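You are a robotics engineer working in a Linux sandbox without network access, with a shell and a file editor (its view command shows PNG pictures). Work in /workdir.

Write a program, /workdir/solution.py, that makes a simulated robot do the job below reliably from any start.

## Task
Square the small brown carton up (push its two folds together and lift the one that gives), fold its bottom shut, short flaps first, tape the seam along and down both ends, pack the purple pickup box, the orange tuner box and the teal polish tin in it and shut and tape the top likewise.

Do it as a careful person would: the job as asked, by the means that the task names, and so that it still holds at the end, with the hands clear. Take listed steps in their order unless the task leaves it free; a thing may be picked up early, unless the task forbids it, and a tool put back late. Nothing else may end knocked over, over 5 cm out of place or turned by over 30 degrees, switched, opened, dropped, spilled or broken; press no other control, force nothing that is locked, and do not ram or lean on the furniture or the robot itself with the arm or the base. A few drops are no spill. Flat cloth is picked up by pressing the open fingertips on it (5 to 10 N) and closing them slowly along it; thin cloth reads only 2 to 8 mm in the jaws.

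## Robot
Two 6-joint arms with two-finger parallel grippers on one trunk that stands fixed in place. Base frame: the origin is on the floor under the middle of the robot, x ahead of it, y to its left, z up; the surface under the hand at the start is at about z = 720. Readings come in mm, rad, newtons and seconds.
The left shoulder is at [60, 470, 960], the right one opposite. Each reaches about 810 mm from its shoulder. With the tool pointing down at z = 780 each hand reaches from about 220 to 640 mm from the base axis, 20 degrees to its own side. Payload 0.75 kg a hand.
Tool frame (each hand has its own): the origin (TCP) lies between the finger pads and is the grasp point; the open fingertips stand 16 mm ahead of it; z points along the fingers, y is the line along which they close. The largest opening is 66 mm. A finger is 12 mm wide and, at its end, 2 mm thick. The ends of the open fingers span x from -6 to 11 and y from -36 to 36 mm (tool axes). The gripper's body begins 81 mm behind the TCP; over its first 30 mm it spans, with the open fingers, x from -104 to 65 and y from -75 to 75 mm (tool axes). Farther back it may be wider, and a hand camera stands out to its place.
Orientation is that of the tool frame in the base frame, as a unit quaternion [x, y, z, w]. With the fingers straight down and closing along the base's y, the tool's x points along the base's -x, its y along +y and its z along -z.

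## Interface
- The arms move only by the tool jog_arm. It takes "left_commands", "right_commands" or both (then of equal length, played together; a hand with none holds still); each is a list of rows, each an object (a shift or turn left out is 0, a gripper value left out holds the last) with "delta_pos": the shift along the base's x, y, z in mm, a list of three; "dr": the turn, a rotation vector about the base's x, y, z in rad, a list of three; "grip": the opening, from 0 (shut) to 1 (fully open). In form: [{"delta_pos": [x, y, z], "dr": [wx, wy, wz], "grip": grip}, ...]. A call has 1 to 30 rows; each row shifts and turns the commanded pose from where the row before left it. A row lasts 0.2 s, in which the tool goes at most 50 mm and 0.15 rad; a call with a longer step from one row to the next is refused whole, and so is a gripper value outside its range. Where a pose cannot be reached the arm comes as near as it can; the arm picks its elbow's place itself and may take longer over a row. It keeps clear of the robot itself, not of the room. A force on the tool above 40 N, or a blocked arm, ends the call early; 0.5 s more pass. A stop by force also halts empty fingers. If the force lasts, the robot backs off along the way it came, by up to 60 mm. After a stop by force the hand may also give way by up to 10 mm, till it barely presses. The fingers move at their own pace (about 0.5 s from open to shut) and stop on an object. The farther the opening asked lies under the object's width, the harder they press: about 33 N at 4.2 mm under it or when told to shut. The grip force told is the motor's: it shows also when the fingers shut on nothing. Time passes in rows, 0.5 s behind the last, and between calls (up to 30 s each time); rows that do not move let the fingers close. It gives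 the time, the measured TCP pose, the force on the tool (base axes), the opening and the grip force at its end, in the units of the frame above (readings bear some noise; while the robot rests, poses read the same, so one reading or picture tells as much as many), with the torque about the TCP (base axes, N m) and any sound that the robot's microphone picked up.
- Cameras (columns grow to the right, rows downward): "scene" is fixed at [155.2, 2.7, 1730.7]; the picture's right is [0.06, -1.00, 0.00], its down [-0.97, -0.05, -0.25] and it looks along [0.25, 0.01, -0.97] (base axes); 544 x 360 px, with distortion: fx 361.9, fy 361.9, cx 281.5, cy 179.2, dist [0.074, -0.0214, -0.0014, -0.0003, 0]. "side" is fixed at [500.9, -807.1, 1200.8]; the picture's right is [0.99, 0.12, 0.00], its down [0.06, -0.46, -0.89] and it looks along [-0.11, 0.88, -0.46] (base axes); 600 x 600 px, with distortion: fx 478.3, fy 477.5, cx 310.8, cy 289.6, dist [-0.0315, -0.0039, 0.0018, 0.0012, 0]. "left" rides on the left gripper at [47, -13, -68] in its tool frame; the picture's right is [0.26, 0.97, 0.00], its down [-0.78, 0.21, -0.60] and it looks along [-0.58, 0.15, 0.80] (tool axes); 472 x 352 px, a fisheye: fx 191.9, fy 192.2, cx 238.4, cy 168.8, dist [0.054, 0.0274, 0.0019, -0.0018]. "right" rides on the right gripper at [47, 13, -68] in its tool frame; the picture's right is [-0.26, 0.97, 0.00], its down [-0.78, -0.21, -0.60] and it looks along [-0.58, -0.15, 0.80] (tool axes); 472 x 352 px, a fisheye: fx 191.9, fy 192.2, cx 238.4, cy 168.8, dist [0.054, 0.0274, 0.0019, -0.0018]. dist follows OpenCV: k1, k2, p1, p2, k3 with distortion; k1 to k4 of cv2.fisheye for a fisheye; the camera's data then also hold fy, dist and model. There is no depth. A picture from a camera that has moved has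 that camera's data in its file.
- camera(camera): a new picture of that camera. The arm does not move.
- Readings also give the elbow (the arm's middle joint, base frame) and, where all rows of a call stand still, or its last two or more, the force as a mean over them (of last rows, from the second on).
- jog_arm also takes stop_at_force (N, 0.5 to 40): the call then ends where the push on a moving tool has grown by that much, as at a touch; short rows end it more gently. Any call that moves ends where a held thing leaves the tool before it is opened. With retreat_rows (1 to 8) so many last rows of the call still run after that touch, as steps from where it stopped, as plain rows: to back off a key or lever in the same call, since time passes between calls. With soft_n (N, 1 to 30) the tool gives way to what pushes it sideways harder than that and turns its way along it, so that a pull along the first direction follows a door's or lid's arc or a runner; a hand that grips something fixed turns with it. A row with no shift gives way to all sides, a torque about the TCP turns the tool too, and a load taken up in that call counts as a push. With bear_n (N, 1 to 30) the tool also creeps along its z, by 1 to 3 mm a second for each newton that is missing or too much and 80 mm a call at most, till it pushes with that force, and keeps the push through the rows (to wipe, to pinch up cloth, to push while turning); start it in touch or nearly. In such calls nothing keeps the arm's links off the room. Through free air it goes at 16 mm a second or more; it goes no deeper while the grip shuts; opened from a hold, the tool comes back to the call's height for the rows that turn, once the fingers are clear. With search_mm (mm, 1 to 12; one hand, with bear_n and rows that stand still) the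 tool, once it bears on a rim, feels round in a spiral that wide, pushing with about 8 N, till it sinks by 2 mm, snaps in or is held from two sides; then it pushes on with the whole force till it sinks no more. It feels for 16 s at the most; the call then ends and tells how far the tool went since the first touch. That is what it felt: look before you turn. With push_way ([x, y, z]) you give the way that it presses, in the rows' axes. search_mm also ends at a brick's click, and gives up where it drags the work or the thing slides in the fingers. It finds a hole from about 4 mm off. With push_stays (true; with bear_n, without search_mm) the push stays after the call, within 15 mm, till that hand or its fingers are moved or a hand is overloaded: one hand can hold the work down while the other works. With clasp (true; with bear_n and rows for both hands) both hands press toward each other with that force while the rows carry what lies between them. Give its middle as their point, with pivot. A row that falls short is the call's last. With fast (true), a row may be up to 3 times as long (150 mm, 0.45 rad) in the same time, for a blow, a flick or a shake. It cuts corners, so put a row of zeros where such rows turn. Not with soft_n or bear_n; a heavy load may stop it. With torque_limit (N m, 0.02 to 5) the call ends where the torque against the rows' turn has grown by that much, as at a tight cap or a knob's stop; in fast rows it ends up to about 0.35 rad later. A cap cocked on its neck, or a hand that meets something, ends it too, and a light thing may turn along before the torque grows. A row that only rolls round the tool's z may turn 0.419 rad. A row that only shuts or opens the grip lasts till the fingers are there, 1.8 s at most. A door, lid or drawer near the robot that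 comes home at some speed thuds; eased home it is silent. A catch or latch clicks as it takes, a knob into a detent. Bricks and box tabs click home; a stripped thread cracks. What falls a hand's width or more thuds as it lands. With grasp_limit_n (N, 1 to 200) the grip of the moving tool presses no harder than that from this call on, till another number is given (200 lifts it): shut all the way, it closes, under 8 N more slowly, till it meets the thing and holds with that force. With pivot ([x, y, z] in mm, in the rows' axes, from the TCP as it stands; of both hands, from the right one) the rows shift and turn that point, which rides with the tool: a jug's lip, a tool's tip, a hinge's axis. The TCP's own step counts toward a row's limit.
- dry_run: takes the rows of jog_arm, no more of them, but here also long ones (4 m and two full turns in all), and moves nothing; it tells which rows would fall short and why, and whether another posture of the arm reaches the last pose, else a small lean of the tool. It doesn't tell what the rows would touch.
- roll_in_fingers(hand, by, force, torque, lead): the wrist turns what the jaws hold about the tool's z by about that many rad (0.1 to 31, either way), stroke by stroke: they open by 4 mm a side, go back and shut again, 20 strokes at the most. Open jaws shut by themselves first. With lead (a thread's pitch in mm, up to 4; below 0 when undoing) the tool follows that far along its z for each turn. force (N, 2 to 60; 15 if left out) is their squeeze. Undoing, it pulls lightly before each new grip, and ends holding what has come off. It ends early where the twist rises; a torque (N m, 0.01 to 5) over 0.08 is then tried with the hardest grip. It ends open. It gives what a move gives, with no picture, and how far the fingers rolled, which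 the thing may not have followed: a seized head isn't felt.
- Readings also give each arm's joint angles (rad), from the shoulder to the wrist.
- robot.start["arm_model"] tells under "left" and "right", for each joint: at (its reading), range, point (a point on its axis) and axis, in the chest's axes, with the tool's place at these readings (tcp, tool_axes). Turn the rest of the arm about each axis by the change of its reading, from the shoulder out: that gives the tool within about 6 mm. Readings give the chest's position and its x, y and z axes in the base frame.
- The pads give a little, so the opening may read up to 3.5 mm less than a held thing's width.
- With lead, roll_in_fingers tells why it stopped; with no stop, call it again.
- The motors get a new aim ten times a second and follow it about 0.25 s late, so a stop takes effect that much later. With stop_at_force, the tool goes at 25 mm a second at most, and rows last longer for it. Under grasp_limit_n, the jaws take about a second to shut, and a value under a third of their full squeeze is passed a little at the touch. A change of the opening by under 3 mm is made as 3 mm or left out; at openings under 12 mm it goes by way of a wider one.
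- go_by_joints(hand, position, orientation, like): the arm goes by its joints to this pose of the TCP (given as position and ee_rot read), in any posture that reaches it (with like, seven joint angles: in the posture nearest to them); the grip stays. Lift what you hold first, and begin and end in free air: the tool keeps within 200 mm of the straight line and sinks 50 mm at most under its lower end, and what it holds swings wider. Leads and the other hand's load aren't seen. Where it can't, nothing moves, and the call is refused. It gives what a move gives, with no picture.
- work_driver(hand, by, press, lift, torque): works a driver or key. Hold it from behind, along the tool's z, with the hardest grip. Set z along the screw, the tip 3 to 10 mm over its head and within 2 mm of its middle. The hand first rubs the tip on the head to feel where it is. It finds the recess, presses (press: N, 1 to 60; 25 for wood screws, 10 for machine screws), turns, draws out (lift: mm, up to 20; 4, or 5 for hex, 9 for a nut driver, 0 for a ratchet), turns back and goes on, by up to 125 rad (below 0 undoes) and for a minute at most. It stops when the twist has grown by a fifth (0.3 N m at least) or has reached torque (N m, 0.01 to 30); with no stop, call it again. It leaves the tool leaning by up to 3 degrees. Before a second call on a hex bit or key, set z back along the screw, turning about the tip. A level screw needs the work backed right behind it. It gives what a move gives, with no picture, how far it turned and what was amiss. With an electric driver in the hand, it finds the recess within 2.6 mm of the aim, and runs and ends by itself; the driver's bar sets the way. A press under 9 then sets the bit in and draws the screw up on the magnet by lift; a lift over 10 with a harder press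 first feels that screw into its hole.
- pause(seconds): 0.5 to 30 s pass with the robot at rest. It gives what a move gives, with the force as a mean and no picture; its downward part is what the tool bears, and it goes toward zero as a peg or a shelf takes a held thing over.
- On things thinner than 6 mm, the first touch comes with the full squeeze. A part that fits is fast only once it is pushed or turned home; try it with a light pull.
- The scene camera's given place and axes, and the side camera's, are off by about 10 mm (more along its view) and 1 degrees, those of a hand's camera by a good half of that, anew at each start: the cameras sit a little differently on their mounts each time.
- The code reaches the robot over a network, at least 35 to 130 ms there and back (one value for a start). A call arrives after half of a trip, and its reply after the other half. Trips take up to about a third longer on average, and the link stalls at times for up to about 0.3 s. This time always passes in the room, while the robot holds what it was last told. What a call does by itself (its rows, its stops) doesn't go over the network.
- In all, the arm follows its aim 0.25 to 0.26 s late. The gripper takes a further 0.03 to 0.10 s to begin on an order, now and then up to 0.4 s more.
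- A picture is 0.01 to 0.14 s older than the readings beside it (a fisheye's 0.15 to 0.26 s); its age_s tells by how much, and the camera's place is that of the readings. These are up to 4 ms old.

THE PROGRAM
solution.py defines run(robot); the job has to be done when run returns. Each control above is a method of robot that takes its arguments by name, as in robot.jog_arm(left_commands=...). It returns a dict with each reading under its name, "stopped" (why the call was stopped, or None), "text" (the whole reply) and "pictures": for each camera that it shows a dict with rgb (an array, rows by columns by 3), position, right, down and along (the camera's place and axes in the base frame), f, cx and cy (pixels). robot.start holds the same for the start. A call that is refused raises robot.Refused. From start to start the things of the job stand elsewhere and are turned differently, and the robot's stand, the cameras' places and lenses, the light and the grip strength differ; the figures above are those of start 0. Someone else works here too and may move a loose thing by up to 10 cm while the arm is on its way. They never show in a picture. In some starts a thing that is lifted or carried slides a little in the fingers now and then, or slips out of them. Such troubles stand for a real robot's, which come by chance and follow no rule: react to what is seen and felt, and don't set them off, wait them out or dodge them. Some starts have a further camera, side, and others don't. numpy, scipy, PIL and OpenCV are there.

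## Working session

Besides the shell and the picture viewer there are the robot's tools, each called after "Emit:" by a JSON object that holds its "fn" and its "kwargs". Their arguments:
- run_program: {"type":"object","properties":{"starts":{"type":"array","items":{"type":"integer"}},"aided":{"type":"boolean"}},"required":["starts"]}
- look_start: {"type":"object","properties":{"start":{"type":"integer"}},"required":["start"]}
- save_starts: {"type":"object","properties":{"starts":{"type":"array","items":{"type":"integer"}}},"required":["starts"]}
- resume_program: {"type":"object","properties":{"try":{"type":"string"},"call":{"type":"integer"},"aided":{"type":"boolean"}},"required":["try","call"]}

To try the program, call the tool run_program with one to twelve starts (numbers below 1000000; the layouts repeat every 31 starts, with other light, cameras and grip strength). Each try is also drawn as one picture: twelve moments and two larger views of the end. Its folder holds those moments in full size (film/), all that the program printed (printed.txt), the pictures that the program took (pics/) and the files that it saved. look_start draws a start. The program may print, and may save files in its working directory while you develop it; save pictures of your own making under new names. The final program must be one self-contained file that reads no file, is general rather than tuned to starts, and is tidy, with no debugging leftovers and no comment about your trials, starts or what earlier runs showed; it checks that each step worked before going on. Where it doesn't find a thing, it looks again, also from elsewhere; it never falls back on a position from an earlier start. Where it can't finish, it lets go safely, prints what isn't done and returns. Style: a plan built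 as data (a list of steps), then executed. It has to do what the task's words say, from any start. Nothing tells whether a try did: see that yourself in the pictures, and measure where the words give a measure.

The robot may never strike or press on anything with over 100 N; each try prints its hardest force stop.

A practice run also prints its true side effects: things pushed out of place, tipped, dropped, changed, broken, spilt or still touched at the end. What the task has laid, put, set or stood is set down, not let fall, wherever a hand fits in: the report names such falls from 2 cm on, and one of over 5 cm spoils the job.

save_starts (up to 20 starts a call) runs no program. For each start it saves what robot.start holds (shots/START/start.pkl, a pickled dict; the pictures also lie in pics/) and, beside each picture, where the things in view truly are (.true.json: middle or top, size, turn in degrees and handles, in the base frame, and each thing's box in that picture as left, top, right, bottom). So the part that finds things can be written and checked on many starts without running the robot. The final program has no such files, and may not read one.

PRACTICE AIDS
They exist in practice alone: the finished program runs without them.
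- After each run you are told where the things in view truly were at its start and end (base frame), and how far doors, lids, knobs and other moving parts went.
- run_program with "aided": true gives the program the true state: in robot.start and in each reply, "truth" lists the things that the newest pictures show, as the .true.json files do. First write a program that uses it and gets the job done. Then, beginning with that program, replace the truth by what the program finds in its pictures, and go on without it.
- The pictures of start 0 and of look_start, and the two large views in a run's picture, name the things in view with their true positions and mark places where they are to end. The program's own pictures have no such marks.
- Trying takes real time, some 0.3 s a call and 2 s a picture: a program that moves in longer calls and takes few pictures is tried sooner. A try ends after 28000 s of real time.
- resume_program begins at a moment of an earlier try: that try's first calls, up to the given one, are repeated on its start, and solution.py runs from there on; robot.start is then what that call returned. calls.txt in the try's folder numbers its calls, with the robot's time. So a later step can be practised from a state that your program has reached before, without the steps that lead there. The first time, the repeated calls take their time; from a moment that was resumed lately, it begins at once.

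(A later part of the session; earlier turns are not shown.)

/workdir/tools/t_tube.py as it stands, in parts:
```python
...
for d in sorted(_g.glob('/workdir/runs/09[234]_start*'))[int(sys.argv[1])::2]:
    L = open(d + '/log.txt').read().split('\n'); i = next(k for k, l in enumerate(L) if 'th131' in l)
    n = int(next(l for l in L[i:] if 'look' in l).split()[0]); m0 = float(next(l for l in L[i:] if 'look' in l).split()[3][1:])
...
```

Emit:
{"fn": "run_program", "kwargs": {"starts": [3074,3080,3088,3084,3085,3087,3089,3090,3091,3093,3094,3096], "aided": true}}

```text
start 3074: the program ran to its end; ended at 1661 s after 891 calls; force stops 0; side effects: none; picture: runs/105_start3074/film.png
truly, at the start (base frame, mm): small brown carton middle [304.0, -135.0, 722.0], turned -76.0 degrees; purple pickup box middle [299.0, 251.0, 749.0], turned 19.0 degrees; small brown carton inside top [261.0, -145.0, 793.0], turned -76.0 degrees; orange tuner box middle [326.0, 160.0, 751.0], turned 12.0 degrees; teal polish tin middle [353.0, 69.0, 754.0], turned 16.0 degrees; order board middle [326.0, 160.0, 724.0], turned 16.0 degrees; small brown carton back wall middle [337.0, -271.0, 731.0], turned to 178.0 degrees (shut 90.0, open 0.0); small brown carton back top flap middle [421.0, -250.0, 731.0], turned to 0.0 degrees (shut 90.0, open 0.0); small brown carton right wall middle [345.0, -305.0, 724.0], turned to 2.0 degrees (shut 90.0, open 0.0); small brown carton back bottom flap middle [253.0, -291.0, 731.0], turned to 0.0 degrees (shut 90.0, open 0.0); small brown carton front top flap middle [388.0, -115.0, 722.0], turned to 0.0 degrees (shut 90.0, open 0.0); small brown carton left wall middle [296.0, -101.0, 728.0], turned to 2.0 degrees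 (shut 90.0, open 0.0); small brown carton left top flap middle [376.0, -81.0, 728.0], turned to 0.0 degrees (shut 90.0, open 0.0); small brown carton front bottom flap middle [220.0, -155.0, 722.0], turned to 0.0 degrees (shut 90.0, open 0.0); small brown carton left bottom flap middle [215.0, -120.0, 728.0], turned to 0.0 degrees (shut 90.0, open 0.0); red tape gun middle [376.0, -459.0, 749.0], turned -19.0 degrees
truly, at the end (base frame, mm): small brown carton middle [334.0, -195.0, 772.0], turned 126.0 degrees; red tape gun middle [393.0, -464.0, 749.0], turned -18.0 degrees
truly, parts that move: small brown carton back wall turns from 90 (shut) to 0 (open) degrees: 178 at the start, 45 to 178 on the way, 92.7 at the end; small brown carton back top flap turns from 90 (shut) to 0 (open) degrees: 0 at the start, -0.8 to 90.4 on the way, 90.3 at the end; small brown carton right wall turns from 90 (shut) to 0 (open) degrees: 2 at the start, 2 to 135 on the way, 87.3 at the end; small brown carton back bottom flap turns from 90 (shut) to 0 (open) degrees: 0 at the start, -0.5 to 90.3 on the way, 90 at the end; small brown carton front top flap turns from 90 (shut) to 0 (open) degrees: 0 at the start, -2 to 90.3 on the way, 90.2 at the end; small brown carton left wall turns from 90 (shut) to 0 (open) degrees: 2 at the start, 2 to 135 on the way, 87.3 at the end; small brown carton left top flap turns from 90 (shut) to 0 (open) degrees: 0 at the start, 0 to 118.2 on the way, 90 at the end; small brown carton front bottom flap turns from 90 (shut) to 0 (open) degrees: 0 at the start, 0 to 90.4 on the way, 90 at the end

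start 3080: the program ran to its end; ended at 1646 s after 894 calls; force stops 0; side effects: none; picture: runs/105_start3080/film.png
truly, at the start (base frame, mm): small brown carton middle [376.0, -41.0, 722.0], turned -98.0 degrees; purple pickup box middle [335.0, 240.0, 749.0], turned 86.0 degrees; small brown carton inside top [332.0, -35.0, 793.0], turned -98.0 degrees; orange tuner box middle [430.0, 228.0, 751.0], turned 79.0 degrees; teal polish tin middle [524.0, 216.0, 754.0], turned 83.0 degrees; order board middle [430.0, 228.0, 724.0], turned 83.0 degrees; small brown carton left wall middle [381.0, -6.0, 728.0], turned to 2.0 degrees (shut 90.0, open 0.0); small brown carton left bottom flap middle [299.0, 5.0, 728.0], turned to 0.0 degrees (shut 90.0, open 0.0); small brown carton front bottom flap middle [290.0, -30.0, 722.0], turned to 0.0 degrees (shut 90.0, open 0.0); small brown carton back wall middle [357.0, -180.0, 731.0], turned to 178.0 degrees (shut 90.0, open 0.0); small brown carton back bottom flap middle [271.0, -168.0, 731.0], turned to 0.0 degrees (shut 90.0, open 0.0); small brown carton left top flap middle [462.0, -18.0, 728.0], turned to 0.0 degrees (shut 90.0, open 0.0); small brown carton front top flap middle [461.0, -53.0, 722.0], turned to 0.0 degrees (shut 90.0, open 0.0); small brown carton back top flap middle [443.0, -192.0, 731.0], turned to 0.0 degrees (shut 90.0, open 0.0); small brown carton right bottom flap middle [271.0, -204.0, 724.0], turned to -0.0 degrees (shut 90.0, open 0.0); carton leaflet middle [743.0, -69.0, 853.0], turned -96.0 degrees
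truly, at the end (base frame, mm): small brown carton middle [331.0, -195.0, 772.0], turned 127.0 degrees; red tape gun middle [395.0, -444.0, 749.0], turned 22.0 degrees
truly, parts that move: small brown carton left wall turns from 90 (shut) to 0 (open) degrees: 2 at the start, 2 to 135 on the way, 87.2 at the end; small brown carton left bottom flap turns from 90 (shut) to 0 (open) degrees: 0 at the start, -4.8 to 124.3 on the way, 89.7 at the end; small brown carton front bottom flap turns from 90 (shut) to 0 (open) degrees: 0 at the start, 0 to 90.4 on the way, 90 at the end; small brown carton back wall turns from 90 (shut) to 0 (open) degrees: 178 at the start, 45 to 178 on the way, 92.8 at the end; small brown carton back bottom flap turns from 90 (shut) to 0 (open) degrees: 0 at the start, -0.9 to 90.3 on the way, 90 at the end; small brown carton left top flap turns from 90 (shut) to 0 (open) degrees: 0 at the start, -0.9 to 118.3 on the way, 90 at the end; small brown carton front top flap turns from 90 (shut) to 0 (open) degrees: 0 at the start, -2.6 to 90.3 on the way, 90.2 at the end; small brown carton back top flap turns from 90 (shut) to 0 (open) degrees: 0 at the start, -1.1 to 90.3 on the way, 90.3 at the end

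start 3088: the program ran to its end; ended at 1656 s after 893 calls; force stops 0; side effects: none; picture: runs/105_start3088/film.png
truly, at the start (base frame, mm): small brown carton middle [410.0, -25.0, 722.0], turned -90.0 degrees; purple pickup box middle [392.0, 341.0, 749.0], turned 32.0 degrees; small brown carton inside top [365.0, -25.0, 793.0], turned -90.0 degrees; orange tuner box middle [437.0, 258.0, 751.0], turned 25.0 degrees; teal polish tin middle [483.0, 174.0, 754.0], turned 29.0 degrees; small brown carton front bottom flap middle [324.0, -25.0, 722.0], turned to 0.0 degrees (shut 90.0, open 0.0); small brown carton left bottom flap middle [328.0, 10.0, 728.0], turned to 0.0 degrees (shut 90.0, open 0.0); small brown carton back bottom flap middle [324.0, -165.0, 731.0], turned to 0.0 degrees (shut 90.0, open 0.0); small brown carton left wall middle [410.0, 10.0, 728.0], turned to 2.0 degrees (shut 90.0, open 0.0); small brown carton back wall middle [410.0, -165.0, 731.0], turned to 178.0 degrees (shut 90.0, open 0.0); small brown carton left top flap middle [492.0, 10.0, 728.0], turned to 0.0 degrees (shut 90.0, open 0.0); small brown carton front top flap middle [496.0, -25.0, 722.0], turned to 0.0 degrees (shut 90.0, open 0.0); small brown carton back top flap middle [496.0, -165.0, 731.0], turned to 0.0 degrees (shut 90.0, open 0.0); order board middle [437.0, 258.0, 724.0], turned 29.0 degrees; red tape gun middle [400.0, -400.0, 749.0], turned 0.0 degrees
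truly, at the end (base frame, mm): small brown carton middle [333.0, -192.0, 772.0], turned 129.0 degrees; small brown carton inside top [389.0, -146.0, 728.0], turned 129.0 degrees; red tape gun middle [421.0, -405.0, 749.0], turned -9.0 degrees
truly, parts that move: small brown carton front bottom flap turns from 90 (shut) to 0 (open) degrees: 0 at the start, 0 to 90.3 on the way, 90 at the end; small brown carton left bottom flap turns from 90 (shut) to 0 (open) degrees: 0 at the start, -3.1 to 124 on the way, 89.7 at the end; small brown carton back bottom flap turns from 90 (shut) to 0 (open) degrees: 0 at the start, -1.1 to 90.3 on the way, 90 at the end; small brown carton left wall turns from 90 (shut) to 0 (open) degrees: 2 at the start, 2 to 135 on the way, 87.2 at the end; small brown carton back wall turns from 90 (shut) to 0 (open) degrees: 178 at the start, 45 to 178 on the way, 92.8 at the end; small brown carton left top flap turns from 90 (shut) to 0 (open) degrees: 0 at the start, 0 to 118 on the way, 90 at the end; small brown carton front top flap turns from 90 (shut) to 0 (open) degrees: 0 at the start, -3.9 to 90.3 on the way, 90.3 at the end; small brown carton back top flap turns from 90 (shut) to 0 (open) degrees: 0 at the start, -0.8 to 90.3 on the way, 90.3 at the end

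start 3084: the program ran to its end; ended at 1705 s after 922 calls; force stops 0; side effects: none; picture: runs/105_start3084/film.png
truly, at the start (base frame, mm): small brown carton middle [313.0, -117.0, 722.0], turned -87.0 degrees; purple pickup box middle [484.0, 107.0, 749.0], turned -167.0 degrees; small brown carton inside top [268.0, -119.0, 793.0], turned -87.0 degrees; orange tuner box middle [468.0, 201.0, 751.0], turned -174.0 degrees; teal polish tin middle [452.0, 295.0, 754.0], turned -170.0 degrees; small brown carton front top flap middle [399.0, -112.0, 722.0], turned to 0.0 degrees (shut 90.0, open 0.0); small brown carton left top flap middle [393.0, -77.0, 728.0], turned to 0.0 degrees (shut 90.0, open 0.0); small brown carton back top flap middle [407.0, -251.0, 731.0], turned to 0.0 degrees (shut 90.0, open 0.0); small brown carton left wall middle [310.0, -82.0, 728.0], turned to 2.0 degrees (shut 90.0, open 0.0); small brown carton back wall middle [321.0, -256.0, 731.0], turned to 178.0 degrees (shut 90.0, open 0.0); small brown carton right top flap middle [405.0, -287.0, 724.0], turned to -0.0 degrees (shut 90.0, open 0.0); small brown carton right wall middle [323.0, -292.0, 724.0], turned to 2.0 degrees (shut 90.0, open 0.0); small brown carton left bottom flap middle [228.0, -87.0, 728.0], turned to 0.0 degrees (shut 90.0, open 0.0); small brown carton front bottom flap middle [226.0, -122.0, 722.0], turned to 0.0 degrees (shut 90.0, open 0.0); order board middle [468.0, 201.0, 724.0], turned -170.0 degrees; small brown carton back bottom flap middle [235.0, -261.0, 731.0], turned to 0.0 degrees (shut 90.0, open 0.0)
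truly, at the end (base frame, mm): small brown carton middle [339.0, -190.0, 772.0], turned 129.0 degrees; red tape gun middle [402.0, -473.0, 749.0], turned 24.0 degrees
truly, parts that move: small brown carton front top flap turns from 90 (shut) to 0 (open) degrees: 0 at the start, -1.1 to 90.3 on the way, 90.2 at the end; small brown carton left top flap turns from 90 (shut) to 0 (open) degrees: 0 at the start, -0.2 to 123.9 on the way, 90 at the end; small brown carton back top flap turns from 90 (shut) to 0 (open) degrees: 0 at the start, -1.2 to 90.4 on the way, 90.3 at the end; small brown carton left wall turns from 90 (shut) to 0 (open) degrees: 2 at the start, 2 to 135 on the way, 87.2 at the end; small brown carton back wall turns from 90 (shut) to 0 (open) degrees: 178 at the start, 45 to 178 on the way, 92.8 at the end; small brown carton right top flap turns from 90 (shut) to 0 (open) degrees: -0 at the start, -1.6 to 119 on the way, 90 at the end; small brown carton right wall turns from 90 (shut) to 0 (open) degrees: 2 at the start, 2 to 135 on the way, 87.2 at the end; small brown carton left bottom flap turns from 90 (shut) to 0 (open) degrees: 0 at the start, -3.3 to 124.3 on the way, 89.7 at the end

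start 3085: the program ran to its end; ended at 1743 s after 936 calls; force stops 0; side effects: none; picture: runs/105_start3085/film.png
truly, at the start (base frame, mm): small brown carton middle [460.0, -22.0, 722.0], turned -107.0 degrees; purple pickup box middle [445.0, 209.0, 749.0], turned 95.0 degrees; small brown carton inside top [417.0, -9.0, 793.0], turned -107.0 degrees; orange tuner box middle [540.0, 212.0, 751.0], turned 88.0 degrees; teal polish tin middle [635.0, 215.0, 754.0], turned 92.0 degrees; small brown carton back bottom flap middle [336.0, -130.0, 731.0], turned to 0.0 degrees (shut 90.0, open 0.0); small brown carton right bottom flap middle [330.0, -165.0, 724.0], turned to -0.0 degrees (shut 90.0, open 0.0); small brown carton back wall middle [419.0, -156.0, 731.0], turned to 178.0 degrees (shut 90.0, open 0.0); small brown carton left bottom flap middle [391.0, 36.0, 728.0], turned to 0.0 degrees (shut 90.0, open 0.0); order board middle [540.0, 212.0, 724.0], turned 92.0 degrees; small brown carton front bottom flap middle [377.0, 3.0, 722.0], turned to 0.0 degrees (shut 90.0, open 0.0); small brown carton back top flap middle [501.0, -181.0, 731.0], turned to 0.0 degrees (shut 90.0, open 0.0); small brown carton left wall middle [470.0, 12.0, 728.0], turned to 2.0 degrees (shut 90.0, open 0.0); small brown carton front top flap middle [542.0, -47.0, 722.0], turned to 0.0 degrees (shut 90.0, open 0.0); small brown carton left top flap middle [549.0, -13.0, 728.0], turned to 0.0 degrees (shut 90.0, open 0.0); red tape gun middle [394.0, -403.0, 749.0], turned 11.0 degrees
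truly, at the end (base frame, mm): small brown carton middle [342.0, -195.0, 772.0], turned 129.0 degrees; red tape gun middle [393.0, -377.0, 749.0], turned 32.0 degrees
truly, parts that move: small brown carton back bottom flap turns from 90 (shut) to 0 (open) degrees: 0 at the start, -0.4 to 90.3 on the way, 90 at the end; small brown carton right bottom flap turns from 90 (shut) to 0 (open) degrees: -0 at the start, -5 to 122.3 on the way, 89.7 at the end; small brown carton back wall turns from 90 (shut) to 0 (open) degrees: 178 at the start, 45 to 178 on the way, 92.7 at the end; small brown carton left bottom flap turns from 90 (shut) to 0 (open) degrees: 0 at the start, -3.2 to 124.9 on the way, 89.7 at the end; small brown carton front bottom flap turns from 90 (shut) to 0 (open) degrees: 0 at the start, 0 to 90.3 on the way, 90 at the end; small brown carton back top flap turns from 90 (shut) to 0 (open) degrees: 0 at the start, -0.9 to 90.4 on the way, 90.3 at the end; small brown carton left wall turns from 90 (shut) to 0 (open) degrees: 2 at the start, 2 to 135 on the way, 87.3 at the end; small brown carton front top flap turns from 90 (shut) to 0 (open) degrees: 0 at the start, -3.1 to 90.3 on the way, 90.2 at the end

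start 3087: the program ran to its end; ended at 1621 s after 881 calls; force stops 0; side effects: none; picture: runs/105_start3087/film.png
truly, at the start (base frame, mm): small brown carton middle [448.0, -109.0, 722.0], turned -104.0 degrees; purple pickup box middle [551.0, 174.0, 749.0], turned -96.0 degrees; small brown carton inside top [405.0, -98.0, 793.0], turned -104.0 degrees; orange tuner box middle [457.0, 190.0, 751.0], turned -103.0 degrees; teal polish tin middle [363.0, 205.0, 754.0], turned -99.0 degrees; small brown carton back bottom flap middle [330.0, -223.0, 731.0], turned to 0.0 degrees (shut 90.0, open 0.0); order board middle [457.0, 190.0, 724.0], turned -99.0 degrees; small brown carton front bottom flap middle [364.0, -88.0, 722.0], turned to 0.0 degrees (shut 90.0, open 0.0); small brown carton back wall middle [413.0, -245.0, 731.0], turned to 178.0 degrees (shut 90.0, open 0.0); small brown carton left bottom flap middle [377.0, -55.0, 728.0], turned to 0.0 degrees (shut 90.0, open 0.0); small brown carton left wall middle [457.0, -75.0, 728.0], turned to 2.0 degrees (shut 90.0, open 0.0); small brown carton back top flap middle [497.0, -266.0, 731.0], turned to 0.0 degrees (shut 90.0, open 0.0); small brown carton front top flap middle [532.0, -130.0, 722.0], turned to 0.0 degrees (shut 90.0, open 0.0); small brown carton left top flap middle [536.0, -95.0, 728.0], turned to 0.0 degrees (shut 90.0, open 0.0)
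truly, at the end (base frame, mm): small brown carton middle [336.0, -191.0, 772.0], turned 127.0 degrees; red tape gun middle [447.0, -483.0, 749.0], turned 11.0 degrees
truly, parts that move: small brown carton back bottom flap turns from 90 (shut) to 0 (open) degrees: 0 at the start, 0 to 90.3 on the way, 90 at the end; small brown carton front bottom flap turns from 90 (shut) to 0 (open) degrees: 0 at the start, 0 to 90.3 on the way, 90 at the end; small brown carton back wall turns from 90 (shut) to 0 (open) degrees: 178 at the start, 45 to 178 on the way, 92.8 at the end; small brown carton left bottom flap turns from 90 (shut) to 0 (open) degrees: 0 at the start, -3.8 to 124.7 on the way, 89.7 at the end; small brown carton left wall turns from 90 (shut) to 0 (open) degrees: 2 at the start, 2 to 135 on the way, 87.2 at the end; small brown carton back top flap turns from 90 (shut) to 0 (open) degrees: 0 at the start, -0.5 to 90.3 on the way, 90.3 at the end; small brown carton front top flap turns from 90 (shut) to 0 (open) degrees: 0 at the start, -2.7 to 90.3 on the way, 90.3 at the end; small brown carton left top flap turns from 90 (shut) to 0 (open) degrees: 0 at the start, 0 to 118.1 on the way, 90 at the end

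start 3089: the program ran to its end; ended at 1579 s after 871 calls; force stops 0; side effects: none; picture: runs/105_start3089/film.png
truly, at the start (base frame, mm): purple pickup box middle [380.0, 343.0, 749.0], turned 54.0 degrees; small brown carton inside top [368.0, -87.0, 793.0], turned -107.0 degrees; orange tuner box middle [455.0, 284.0, 751.0], turned 47.0 degrees; teal polish tin middle [529.0, 224.0, 754.0], turned 51.0 degrees; small brown carton front bottom flap middle [328.0, -74.0, 722.0], turned to 0.0 degrees (shut 90.0, open 0.0); small brown carton left bottom flap middle [342.0, -42.0, 728.0], turned to 0.0 degrees (shut 90.0, open 0.0); small brown carton back bottom flap middle [286.0, -208.0, 731.0], turned to 0.0 degrees (shut 90.0, open 0.0); small brown carton left wall middle [421.0, -67.0, 728.0], turned to 2.0 degrees (shut 90.0, open 0.0); small brown carton back wall middle [369.0, -234.0, 731.0], turned to 178.0 degrees (shut 90.0, open 0.0); small brown carton right bottom flap middle [279.0, -243.0, 724.0], turned to -0.0 degrees (shut 90.0, open 0.0); small brown carton right wall middle [358.0, -267.0, 724.0], turned to 2.0 degrees (shut 90.0, open 0.0); small brown carton left top flap middle [499.0, -91.0, 728.0], turned to 0.0 degrees (shut 90.0, open 0.0); small brown carton front top flap middle [493.0, -126.0, 722.0], turned to 0.0 degrees (shut 90.0, open 0.0); small brown carton back top flap middle [451.0, -259.0, 731.0], turned to 0.0 degrees (shut 90.0, open 0.0); small brown carton right top flap middle [437.0, -292.0, 724.0], turned to -0.0 degrees (shut 90.0, open 0.0); order board middle [455.0, 284.0, 724.0], turned 51.0 degrees
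truly, at the end (base frame, mm): small brown carton middle [334.0, -195.0, 772.0], turned 129.0 degrees; red tape gun middle [462.0, -477.0, 749.0], turned -24.0 degrees
truly, parts that move: small brown carton front bottom flap turns from 90 (shut) to 0 (open) degrees: 0 at the start, 0 to 90.4 on the way, 90 at the end; small brown carton left bottom flap turns from 90 (shut) to 0 (open) degrees: 0 at the start, -4.7 to 124.7 on the way, 89.7 at the end; small brown carton back bottom flap turns from 90 (shut) to 0 (open) degrees: 0 at the start, 0 to 90.3 on the way, 90 at the end; small brown carton left wall turns from 90 (shut) to 0 (open) degrees: 2 at the start, 2 to 135 on the way, 87.2 at the end; small brown carton back wall turns from 90 (shut) to 0 (open) degrees: 178 at the start, 45 to 178 on the way, 92.8 at the end; small brown carton right bottom flap turns from 90 (shut) to 0 (open) degrees: -0 at the start, -4.9 to 121.9 on the way, 89.7 at the end; small brown carton right wall turns from 90 (shut) to 0 (open) degrees: 2 at the start, 2 to 135 on the way, 87.2 at the end; small brown carton left top flap turns from 90 (shut) to 0 (open) degrees: 0 at the start, -0.5 to 118.2 on the way, 90 at the end

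start 3090: the program ran to its end; ended at 1760 s after 944 calls; force stops 0; side effects: none; picture: runs/105_start3090/film.png
truly, at the start (base frame, mm): small brown carton middle [484.0, -162.0, 722.0], turned -87.0 degrees; purple pickup box middle [401.0, 253.0, 749.0], turned 5.0 degrees; small brown carton inside top [440.0, -164.0, 793.0], turned -87.0 degrees; orange tuner box middle [404.0, 158.0, 751.0], turned -2.0 degrees; teal polish tin middle [406.0, 63.0, 754.0], turned 2.0 degrees; order board middle [404.0, 158.0, 724.0], turned 2.0 degrees; small brown carton left bottom flap middle [400.0, -131.0, 728.0], turned to 0.0 degrees (shut 90.0, open 0.0); small brown carton front bottom flap middle [398.0, -166.0, 722.0], turned to 0.0 degrees (shut 90.0, open 0.0); small brown carton back bottom flap middle [405.0, -306.0, 731.0], turned to 0.0 degrees (shut 90.0, open 0.0); small brown carton left wall middle [482.0, -126.0, 728.0], turned to 2.0 degrees (shut 90.0, open 0.0); small brown carton back wall middle [491.0, -301.0, 731.0], turned to 178.0 degrees (shut 90.0, open 0.0); small brown carton right bottom flap middle [411.0, -341.0, 724.0], turned to -0.0 degrees (shut 90.0, open 0.0); small brown carton right wall middle [493.0, -337.0, 724.0], turned to 2.0 degrees (shut 90.0, open 0.0); small brown carton left top flap middle [565.0, -122.0, 728.0], turned to 0.0 degrees (shut 90.0, open 0.0); small brown carton front top flap middle [570.0, -157.0, 722.0], turned to 0.0 degrees (shut 90.0, open 0.0); small brown carton back top flap middle [578.0, -297.0, 731.0], turned to 0.0 degrees (shut 90.0, open 0.0)
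truly, at the end (base frame, mm): small brown carton middle [334.0, -196.0, 772.0], turned 128.0 degrees; small brown carton inside top [391.0, -152.0, 728.0], turned 128.0 degrees; red tape gun middle [504.0, -527.0, 749.0], turned -37.0 degrees
truly, parts that move: small brown carton left bottom flap turns from 90 (shut) to 0 (open) degrees: 0 at the start, -4.1 to 124.6 on the way, 89.7 at the end; small brown carton front bottom flap turns from 90 (shut) to 0 (open) degrees: 0 at the start, -0.7 to 90.3 on the way, 90 at the end; small brown carton back bottom flap turns from 90 (shut) to 0 (open) degrees: 0 at the start, -1.9 to 90.3 on the way, 90 at the end; small brown carton left wall turns from 90 (shut) to 0 (open) degrees: 2 at the start, 2 to 135 on the way, 87.3 at the end; small brown carton back wall turns from 90 (shut) to 0 (open) degrees: 178 at the start, 45 to 178 on the way, 92.7 at the end; small brown carton right bottom flap turns from 90 (shut) to 0 (open) degrees: -0 at the start, -5 to 121.7 on the way, 89.7 at the end; small brown carton right wall turns from 90 (shut) to 0 (open) degrees: 2 at the start, 2 to 135 on the way, 87.3 at the end; small brown carton left top flap turns from 90 (shut) to 0 (open) degrees: 0 at the start, 0 to 118.4 on the way, 90 at the end

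start 3091: the program ran to its end; ended at 1763 s after 959 calls; force stops 0; side effects: none; picture: runs/105_start3091/film.png
truly, at the start (base frame, mm): small brown carton middle [466.0, -117.0, 722.0], turned -115.0 degrees; purple pickup box middle [604.0, 149.0, 749.0], turned -140.0 degrees; small brown carton inside top [425.0, -99.0, 793.0], turned -115.0 degrees; orange tuner box middle [547.0, 225.0, 751.0], turned -147.0 degrees; teal polish tin middle [490.0, 300.0, 754.0], turned -143.0 degrees; order board middle [547.0, 225.0, 724.0], turned -143.0 degrees; small brown carton left bottom flap middle [406.0, -51.0, 728.0], turned to 0.0 degrees (shut 90.0, open 0.0); small brown carton back bottom flap middle [329.0, -208.0, 731.0], turned to 0.0 degrees (shut 90.0, open 0.0); small brown carton front bottom flap middle [387.0, -81.0, 722.0], turned to 0.0 degrees (shut 90.0, open 0.0); small brown carton left wall middle [480.0, -85.0, 728.0], turned to 2.0 degrees (shut 90.0, open 0.0); small brown carton right bottom flap middle [318.0, -242.0, 724.0], turned to -0.0 degrees (shut 90.0, open 0.0); small brown carton back wall middle [407.0, -244.0, 731.0], turned to 178.0 degrees (shut 90.0, open 0.0); small brown carton right wall middle [392.0, -276.0, 724.0], turned to 2.0 degrees (shut 90.0, open 0.0); small brown carton back top flap middle [485.0, -280.0, 731.0], turned to 0.0 degrees (shut 90.0, open 0.0); small brown carton left top flap middle [555.0, -120.0, 728.0], turned to 0.0 degrees (shut 90.0, open 0.0); small brown carton front top flap middle [544.0, -153.0, 722.0], turned to 0.0 degrees (shut 90.0, open 0.0)
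truly, at the end (base frame, mm): small brown carton middle [330.0, -195.0, 772.0], turned 129.0 degrees; small brown carton inside top [386.0, -150.0, 728.0], turned 129.0 degrees; red tape gun middle [471.0, -463.0, 749.0], turned 20.0 degrees
truly, parts that move: small brown carton left bottom flap turns from 90 (shut) to 0 (open) degrees: 0 at the start, -5 to 124.4 on the way, 89.7 at the end; small brown carton back bottom flap turns from 90 (shut) to 0 (open) degrees: 0 at the start, -1.1 to 90.3 on the way, 90 at the end; small brown carton front bottom flap turns from 90 (shut) to 0 (open) degrees: 0 at the start, -0.1 to 90.3 on the way, 90 at the end; small brown carton left wall turns from 90 (shut) to 0 (open) degrees: 2 at the start, 2 to 135 on the way, 87.2 at the end; small brown carton right bottom flap turns from 90 (shut) to 0 (open) degrees: -0 at the start, -5 to 122.4 on the way, 89.7 at the end; small brown carton back wall turns from 90 (shut) to 0 (open) degrees: 178 at the start, 45 to 178 on the way, 92.8 at the end; small brown carton right wall turns from 90 (shut) to 0 (open) degrees: 2 at the start, 2 to 135 on the way, 87.2 at the end; small brown carton back top flap turns from 90 (shut) to 0 (open) degrees: 0 at the start, -4.4 to 90.3 on the way, 90.3 at the end

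start 3093: the program ran to its end; ended at 1685 s after 922 calls; force stops 0; side effects: none; picture: runs/105_start3093/film.png
truly, at the start (base frame, mm): small brown carton middle [387.0, -121.0, 722.0], turned -78.0 degrees; purple pickup box middle [378.0, 148.0, 749.0], turned 77.0 degrees; small brown carton inside top [344.0, -130.0, 793.0], turned -78.0 degrees; orange tuner box middle [469.0, 123.0, 751.0], turned 70.0 degrees; teal polish tin middle [560.0, 97.0, 754.0], turned 74.0 degrees; small brown carton back bottom flap middle [333.0, -276.0, 731.0], turned to 0.0 degrees (shut 90.0, open 0.0); small brown carton back wall middle [417.0, -257.0, 731.0], turned to 178.0 degrees (shut 90.0, open 0.0); small brown carton front bottom flap middle [303.0, -139.0, 722.0], turned to 0.0 degrees (shut 90.0, open 0.0); small brown carton right bottom flap middle [344.0, -309.0, 724.0], turned to -0.0 degrees (shut 90.0, open 0.0); small brown carton right wall middle [425.0, -292.0, 724.0], turned to 2.0 degrees (shut 90.0, open 0.0); small brown carton left bottom flap middle [299.0, -104.0, 728.0], turned to 0.0 degrees (shut 90.0, open 0.0); small brown carton left wall middle [380.0, -86.0, 728.0], turned to 2.0 degrees (shut 90.0, open 0.0); small brown carton back top flap middle [501.0, -239.0, 731.0], turned to 0.0 degrees (shut 90.0, open 0.0); small brown carton front top flap middle [472.0, -102.0, 722.0], turned to 0.0 degrees (shut 90.0, open 0.0); small brown carton right top flap middle [505.0, -274.0, 724.0], turned to -0.0 degrees (shut 90.0, open 0.0); small brown carton left top flap middle [460.0, -69.0, 728.0], turned to 0.0 degrees (shut 90.0, open 0.0)
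truly, at the end (base frame, mm): small brown carton middle [334.0, -195.0, 772.0], turned 127.0 degrees; red tape gun middle [400.0, -488.0, 749.0], turned -18.0 degrees
truly, parts that move: small brown carton back bottom flap turns from 90 (shut) to 0 (open) degrees: 0 at the start, -2.5 to 90.3 on the way, 90 at the end; small brown carton back wall turns from 90 (shut) to 0 (open) degrees: 178 at the start, 45 to 178 on the way, 92 at the end; small brown carton front bottom flap turns from 90 (shut) to 0 (open) degrees: 0 at the start, 0 to 90.4 on the way, 90 at the end; small brown carton right bottom flap turns from 90 (shut) to 0 (open) degrees: -0 at the start, -5 to 117.2 on the way, 89.7 at the end; small brown carton right wall turns from 90 (shut) to 0 (open) degrees: 2 at the start, 2 to 135 on the way, 88 at the end; small brown carton left bottom flap turns from 90 (shut) to 0 (open) degrees: 0 at the start, -5 to 124.1 on the way, 89.7 at the end; small brown carton left wall turns from 90 (shut) to 0 (open) degrees: 2 at the start, 2 to 135 on the way, 88 at the end; small brown carton back top flap turns from 90 (shut) to 0 (open) degrees: 0 at the start, -0.4 to 90.4 on the way, 90.3 at the end

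start 3094: the program ran to its end; ended at 1949 s after 1041 calls; force stops 0; side effects: none; picture: runs/105_start3094/film.png
truly, at the start (base frame, mm): small brown carton middle [439.0, -120.0, 722.0], turned -58.0 degrees; purple pickup box middle [420.0, 182.0, 749.0], turned 122.0 degrees; small brown carton inside top [401.0, -143.0, 793.0], turned -58.0 degrees; orange tuner box middle [503.0, 229.0, 751.0], turned 115.0 degrees; teal polish tin middle [586.0, 275.0, 754.0], turned 119.0 degrees; small brown carton left bottom flap middle [350.0, -133.0, 728.0], turned to 0.0 degrees (shut 90.0, open 0.0); small brown carton front bottom flap middle [365.0, -165.0, 722.0], turned to 0.0 degrees (shut 90.0, open 0.0); small brown carton left wall middle [420.0, -90.0, 728.0], turned to 2.0 degrees (shut 90.0, open 0.0); small brown carton back bottom flap middle [439.0, -284.0, 731.0], turned to 0.0 degrees (shut 90.0, open 0.0); order board middle [503.0, 229.0, 724.0], turned 119.0 degrees; small brown carton left top flap middle [490.0, -46.0, 728.0], turned to 0.0 degrees (shut 90.0, open 0.0); small brown carton back wall middle [512.0, -239.0, 731.0], turned to 178.0 degrees (shut 90.0, open 0.0); small brown carton front top flap middle [512.0, -74.0, 722.0], turned to 0.0 degrees (shut 90.0, open 0.0); small brown carton back top flap middle [586.0, -193.0, 731.0], turned to 0.0 degrees (shut 90.0, open 0.0); small brown carton right top flap middle [601.0, -225.0, 724.0], turned to -0.0 degrees (shut 90.0, open 0.0)
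truly, at the end (base frame, mm): small brown carton middle [335.0, -188.0, 772.0], turned 129.0 degrees; red tape gun middle [452.0, -561.0, 749.0], turned -32.0 degrees
truly, parts that move: small brown carton left bottom flap turns from 90 (shut) to 0 (open) degrees: 0 at the start, -3.9 to 125 on the way, 89.7 at the end; small brown carton front bottom flap turns from 90 (shut) to 0 (open) degrees: 0 at the start, 0 to 90.4 on the way, 90 at the end; small brown carton left wall turns from 90 (shut) to 0 (open) degrees: 2 at the start, 2 to 135 on the way, 87.2 at the end; small brown carton back bottom flap turns from 90 (shut) to 0 (open) degrees: 0 at the start, -1.5 to 90.3 on the way, 90 at the end; small brown carton left top flap turns from 90 (shut) to 0 (open) degrees: 0 at the start, 0 to 118.7 on the way, 90 at the end; small brown carton back wall turns from 90 (shut) to 0 (open) degrees: 178 at the start, 45 to 178 on the way, 92.8 at the end; small brown carton front top flap turns from 90 (shut) to 0 (open) degrees: 0 at the start, -1.2 to 90.3 on the way, 90.2 at the end; small brown carton back top flap turns from 90 (shut) to 0 (open) degrees: 0 at the start, -3.5 to 90.4 on the way, 90.3 at the end

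start 3096: the program ran to its end; ended at 1787 s after 984 calls; force stops 0; side effects: none; picture: runs/105_start3096/film.png
truly, at the start (base frame, mm): small brown carton middle [401.0, -125.0, 722.0], turned -102.0 degrees; purple pickup box middle [515.0, 130.0, 749.0], turned 154.0 degrees; small brown carton inside top [357.0, -116.0, 793.0], turned -102.0 degrees; orange tuner box middle [561.0, 213.0, 751.0], turned 147.0 degrees; teal polish tin middle [607.0, 296.0, 754.0], turned 151.0 degrees; small brown carton back wall middle [373.0, -262.0, 731.0], turned to 178.0 degrees (shut 90.0, open 0.0); small brown carton back top flap middle [458.0, -279.0, 731.0], turned to 0.0 degrees (shut 90.0, open 0.0); small brown carton front top flap middle [486.0, -142.0, 722.0], turned to 0.0 degrees (shut 90.0, open 0.0); small brown carton right wall middle [366.0, -297.0, 724.0], turned to 2.0 degrees (shut 90.0, open 0.0); small brown carton right top flap middle [447.0, -313.0, 724.0], turned to -0.0 degrees (shut 90.0, open 0.0); small brown carton left wall middle [408.0, -91.0, 728.0], turned to 2.0 degrees (shut 90.0, open 0.0); small brown carton left top flap middle [489.0, -107.0, 728.0], turned to 0.0 degrees (shut 90.0, open 0.0); small brown carton back bottom flap middle [288.0, -245.0, 731.0], turned to 0.0 degrees (shut 90.0, open 0.0); small brown carton front bottom flap middle [316.0, -108.0, 722.0], turned to 0.0 degrees (shut 90.0, open 0.0); small brown carton right bottom flap middle [285.0, -280.0, 724.0], turned to -0.0 degrees (shut 90.0, open 0.0); small brown carton left bottom flap middle [327.0, -74.0, 728.0], turned to 0.0 degrees (shut 90.0, open 0.0)
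truly, at the end (base frame, mm): small brown carton middle [326.0, -196.0, 772.0], turned 127.0 degrees; red tape gun middle [462.0, -491.0, 749.0], turned 34.0 degrees
truly, parts that move: small brown carton back wall turns from 90 (shut) to 0 (open) degrees: 178 at the start, 45 to 178 on the way, 92.7 at the end; small brown carton back top flap turns from 90 (shut) to 0 (open) degrees: 0 at the start, -1 to 90.3 on the way, 90.3 at the end; small brown carton front top flap turns from 90 (shut) to 0 (open) degrees: 0 at the start, -1.8 to 90.3 on the way, 90.2 at the end; small brown carton right wall turns from 90 (shut) to 0 (open) degrees: 2 at the start, 2 to 135 on the way, 87.3 at the end; small brown carton right top flap turns from 90 (shut) to 0 (open) degrees: -0 at the start, -2.6 to 120.2 on the way, 90 at the end; small brown carton left wall turns from 90 (shut) to 0 (open) degrees: 2 at the start, 2 to 135 on the way, 87.3 at the end; small brown carton left top flap turns from 90 (shut) to 0 (open) degrees: 0 at the start, -1 to 118.3 on the way, 90 at the end; small brown carton back bottom flap turns from 90 (shut) to 0 (open) degrees: 0 at the start, -0.6 to 90.3 on the way, 90 at the end
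```

```bash
cd /workdir && grep -H -B1 "TROUBLE\|FAILED" runs/105_start*/log.txt | cut -c1-230 | sed 's#runs/105_start##; s#/log.txt##'; grep -h "== end" runs/105_start*/log.txt | cut -c1-200; cat tools/verify.py | cut -c1-240
```

```text
3084-602 pack the tin: the tin has moved
3084:602 TROUBLE [('pack', 2676), ('pass_on', 2626), ('pick', 2572), ('check_closely', 1465)] [(522, 'purple pickup box'), (600, 'teal polish tin'), (601, 'teal polish tin')]
--
3091-511 pack the purple box: stopped in row 7 (left hand): the arm was blocked; the commanded pose is now the measured one
3091:511 TROUBLE [('pack', 2676), ('pass_on', 2628), ('move', 386), ('send', 361)] 
--
3094-902 tape the top: the tape does not hold the seam and both ends
3094:902 TROUBLE [('tape', 2436)] [(512, 'purple pickup box'), (648, 'purple pickup box'), (648, 'orange tuner box'), (648, 'teal polish tin'), (760, 'purple pickup box'), (760, 'orange tuner box'), (760, 'te
--
3096-844 tape the top: the tape does not take hold
3096:844 TROUBLE [('tape', 2429), ('tape_first_half', 2360), ('lay', 2349)] [(509, 'purple pickup box'), (643, 'purple pickup box'), (643, 'orange tuner box'), (643, 'teal polish tin'), (754, 'purple pickup b
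891 == end t1660 cpu170 [(540, 'purple pickup box'), (648, 'purple pickup box'), (648, 'orange tuner box'), (648, 'teal polish tin'), (754, 'purple pickup box'), (754, 'orange tuner box')]
894 == end t1646 cpu167 [(521, 'purple pickup box'), (657, 'purple pickup box'), (657, 'orange tuner box'), (657, 'teal polish tin'), (768, 'purple pickup box'), (768, 'orange tuner box'), (768, 'teal
922 == end t1705 cpu189 [(522, 'purple pickup box'), (600, 'teal polish tin'), (601, 'teal polish tin'), (676, 'purple pickup box'), (676, 'orange tuner box'), (676, 'teal polish tin'), (786, 'orange 
936 == end t1743 cpu183 [(563, 'purple pickup box'), (701, 'purple pickup box'), (701, 'orange tuner box'), (701, 'teal polish tin'), (810, 'orange tuner box')]
881 == end t1620 cpu146 [(508, 'purple pickup box'), (643, 'purple pickup box'), (643, 'orange tuner box'), (643, 'teal polish tin'), (755, 'purple pickup box'), (755, 'orange tuner box'), (755, 'teal
893 == end t1656 cpu169 [(532, 'purple pickup box'), (663, 'purple pickup box'), (663, 'orange tuner box'), (663, 'teal polish tin'), (772, 'orange tuner box'), (772, 'teal polish tin')]
871 == end t1578 cpu147 [(501, 'purple pickup box'), (634, 'purple pickup box'), (634, 'orange tuner box'), (634, 'teal polish tin'), (745, 'purple pickup box'), (745, 'orange tuner box'), (745, 'teal
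944 == end t1759 cpu188 [(563, 'purple pickup box'), (696, 'purple pickup box'), (696, 'orange tuner box'), (696, 'teal polish tin'), (809, 'purple pickup box'), (809, 'orange tuner box')]
959 == end t1762 cpu165 [(582, 'purple pickup box'), (588, 'purple pickup box'), (724, 'purple pickup box'), (724, 'orange tuner box'), (724, 'teal polish tin'), (836, 'orange tuner box'), (836, 'teal
922 == end t1685 cpu174 [(556, 'purple pickup box'), (689, 'purple pickup box'), (689, 'orange tuner box'), (689, 'teal polish tin'), (798, 'purple pickup box'), (798, 'orange tuner box'), (798, 'teal
1041 == end t1949 cpu177 [(512, 'purple pickup box'), (648, 'purple pickup box'), (648, 'orange tuner box'), (648, 'teal polish tin'), (760, 'purple pickup box'), (760, 'orange tuner box'), (760, 'tea
984 == end t1786 cpu167 [(509, 'purple pickup box'), (643, 'purple pickup box'), (643, 'orange tuner box'), (643, 'teal polish tin'), (754, 'purple pickup box'), (754, 'orange tuner box'), (754, 'teal
import sys, glob, json, numpy as np, cv2
def load(d):
    out = []
    for f in sorted(glob.glob(d + '/pics/*.json'), key=lambda f: int(f.split('/')[-1].split('_')[0])):
        if f.endswith('.true.json'): continue
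        n, cam = f.split('/')[-1][:-5].split('_'); out.append((int(n), cam, json.load(open(f)), f[:-5] + '.png'))
    return out
def pix(j, p):
    v = np.array([j['right'], j['down'], j['along']]) @ (np.array(p, float) - j['position'])
    if j.get('model') == 'fisheye':
        r = np.hypot(*v[:2]); th = np.arctan2(r, v[2]); k = th * (1 + 0.054 * th ** 2) / r
    else: k = 1 / v[2]
    return j['cx'] + j['f'] * k * v[0], j['cy'] + j['f'] * k * v[1]
def crop(pic, p, r, size=(150, 125)):
    im = cv2.imread(pic[3]); x, y = pix(pic[2], p); s = size[0] / (2 * r)
    out = cv2.warpAffine(im, np.array([[s, 0, size[0] / 2 - s * x], [0, s, size[1] / 2 - s * y]]), size, flags=cv2.INTER_CUBIC)
    g = np.clip(110 / max(np.median(out), 1), 1, 3); return np.clip(out * g, 0, 255).astype(np.uint8)
def row(d):
    P = load(d); C = np.array([388, -148, 790]); u = np.array([np.cos(np.radians(-49)), np.sin(np.radians(-49)), 0])
    near = lambda i, j: np.linalg.norm((np.array(P[i][2]['position']) - P[j][2]['position'])[:2]) < 50
    checks = [k for k in range(1, len(P)) if P[k][1] == 'right' and P[k - 1][1] == 'left' and all(abs(P[i][2]['along'][2]) < 0.55 for i in (k - 1, k)) and near(k, -1) and near(k - 1, -2)]
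    def scene(k): return next(P[i] for i in range(k, -1, -1) if P[i][1] == 'scene')
    tiles = []
    last = checks[-1]; early = [k for k in checks if P[k][2]['position'][2] > 905]
    for k, up in ((early[-1] if early else None, 70), (last, 0)):
        if k is None: tiles += [np.zeros((125, 150, 3), np.uint8)] * 3; continue
        c = C + (0, 0, up)
        tiles += [crop(scene(k), c + (0, 0, 20), 66), crop(P[k - 1], c - u * 108, 80), crop(P[k], c + u * 108, 80)]
    singles = [k for k in range(early[-1] if early else 1, last) if P[k][1] == 'right' and P[k - 1][1] != 'left' or P[k][1] == 'right' and P[k][0] - P[k - 1][0] > 1]
    singles = [k for k in singles if P[k][2]['position'][2] < 900 and P[k][2]['position'][1] > -200]
    k = next(k for k in range(singles[-1], last) if P[k][1] == 'right' and P[k - 1][1] == 'left' and P[k][0] - P[k - 1][0] == 1)
    pic = [P[i] for i in range(singles[-1], k) if P[i][1] == 'scene'][-2]
    tiles.insert(3, crop(pic, (385, -150, 790), 72))
    out = np.hstack(tiles); cv2.putText(out, d.split('start')[-1], (2, 12), 0, 0.45, (255, 255, 255), 1); return out
if __name__ == '__main__':
    D = sorted(sum([glob.glob('/workdir/runs/%s*' % a) for a in sys.argv[1:]], []))
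    cv2.imwrite('/workdir/view/m.png', np.vstack([row(d) for d in D]))
```

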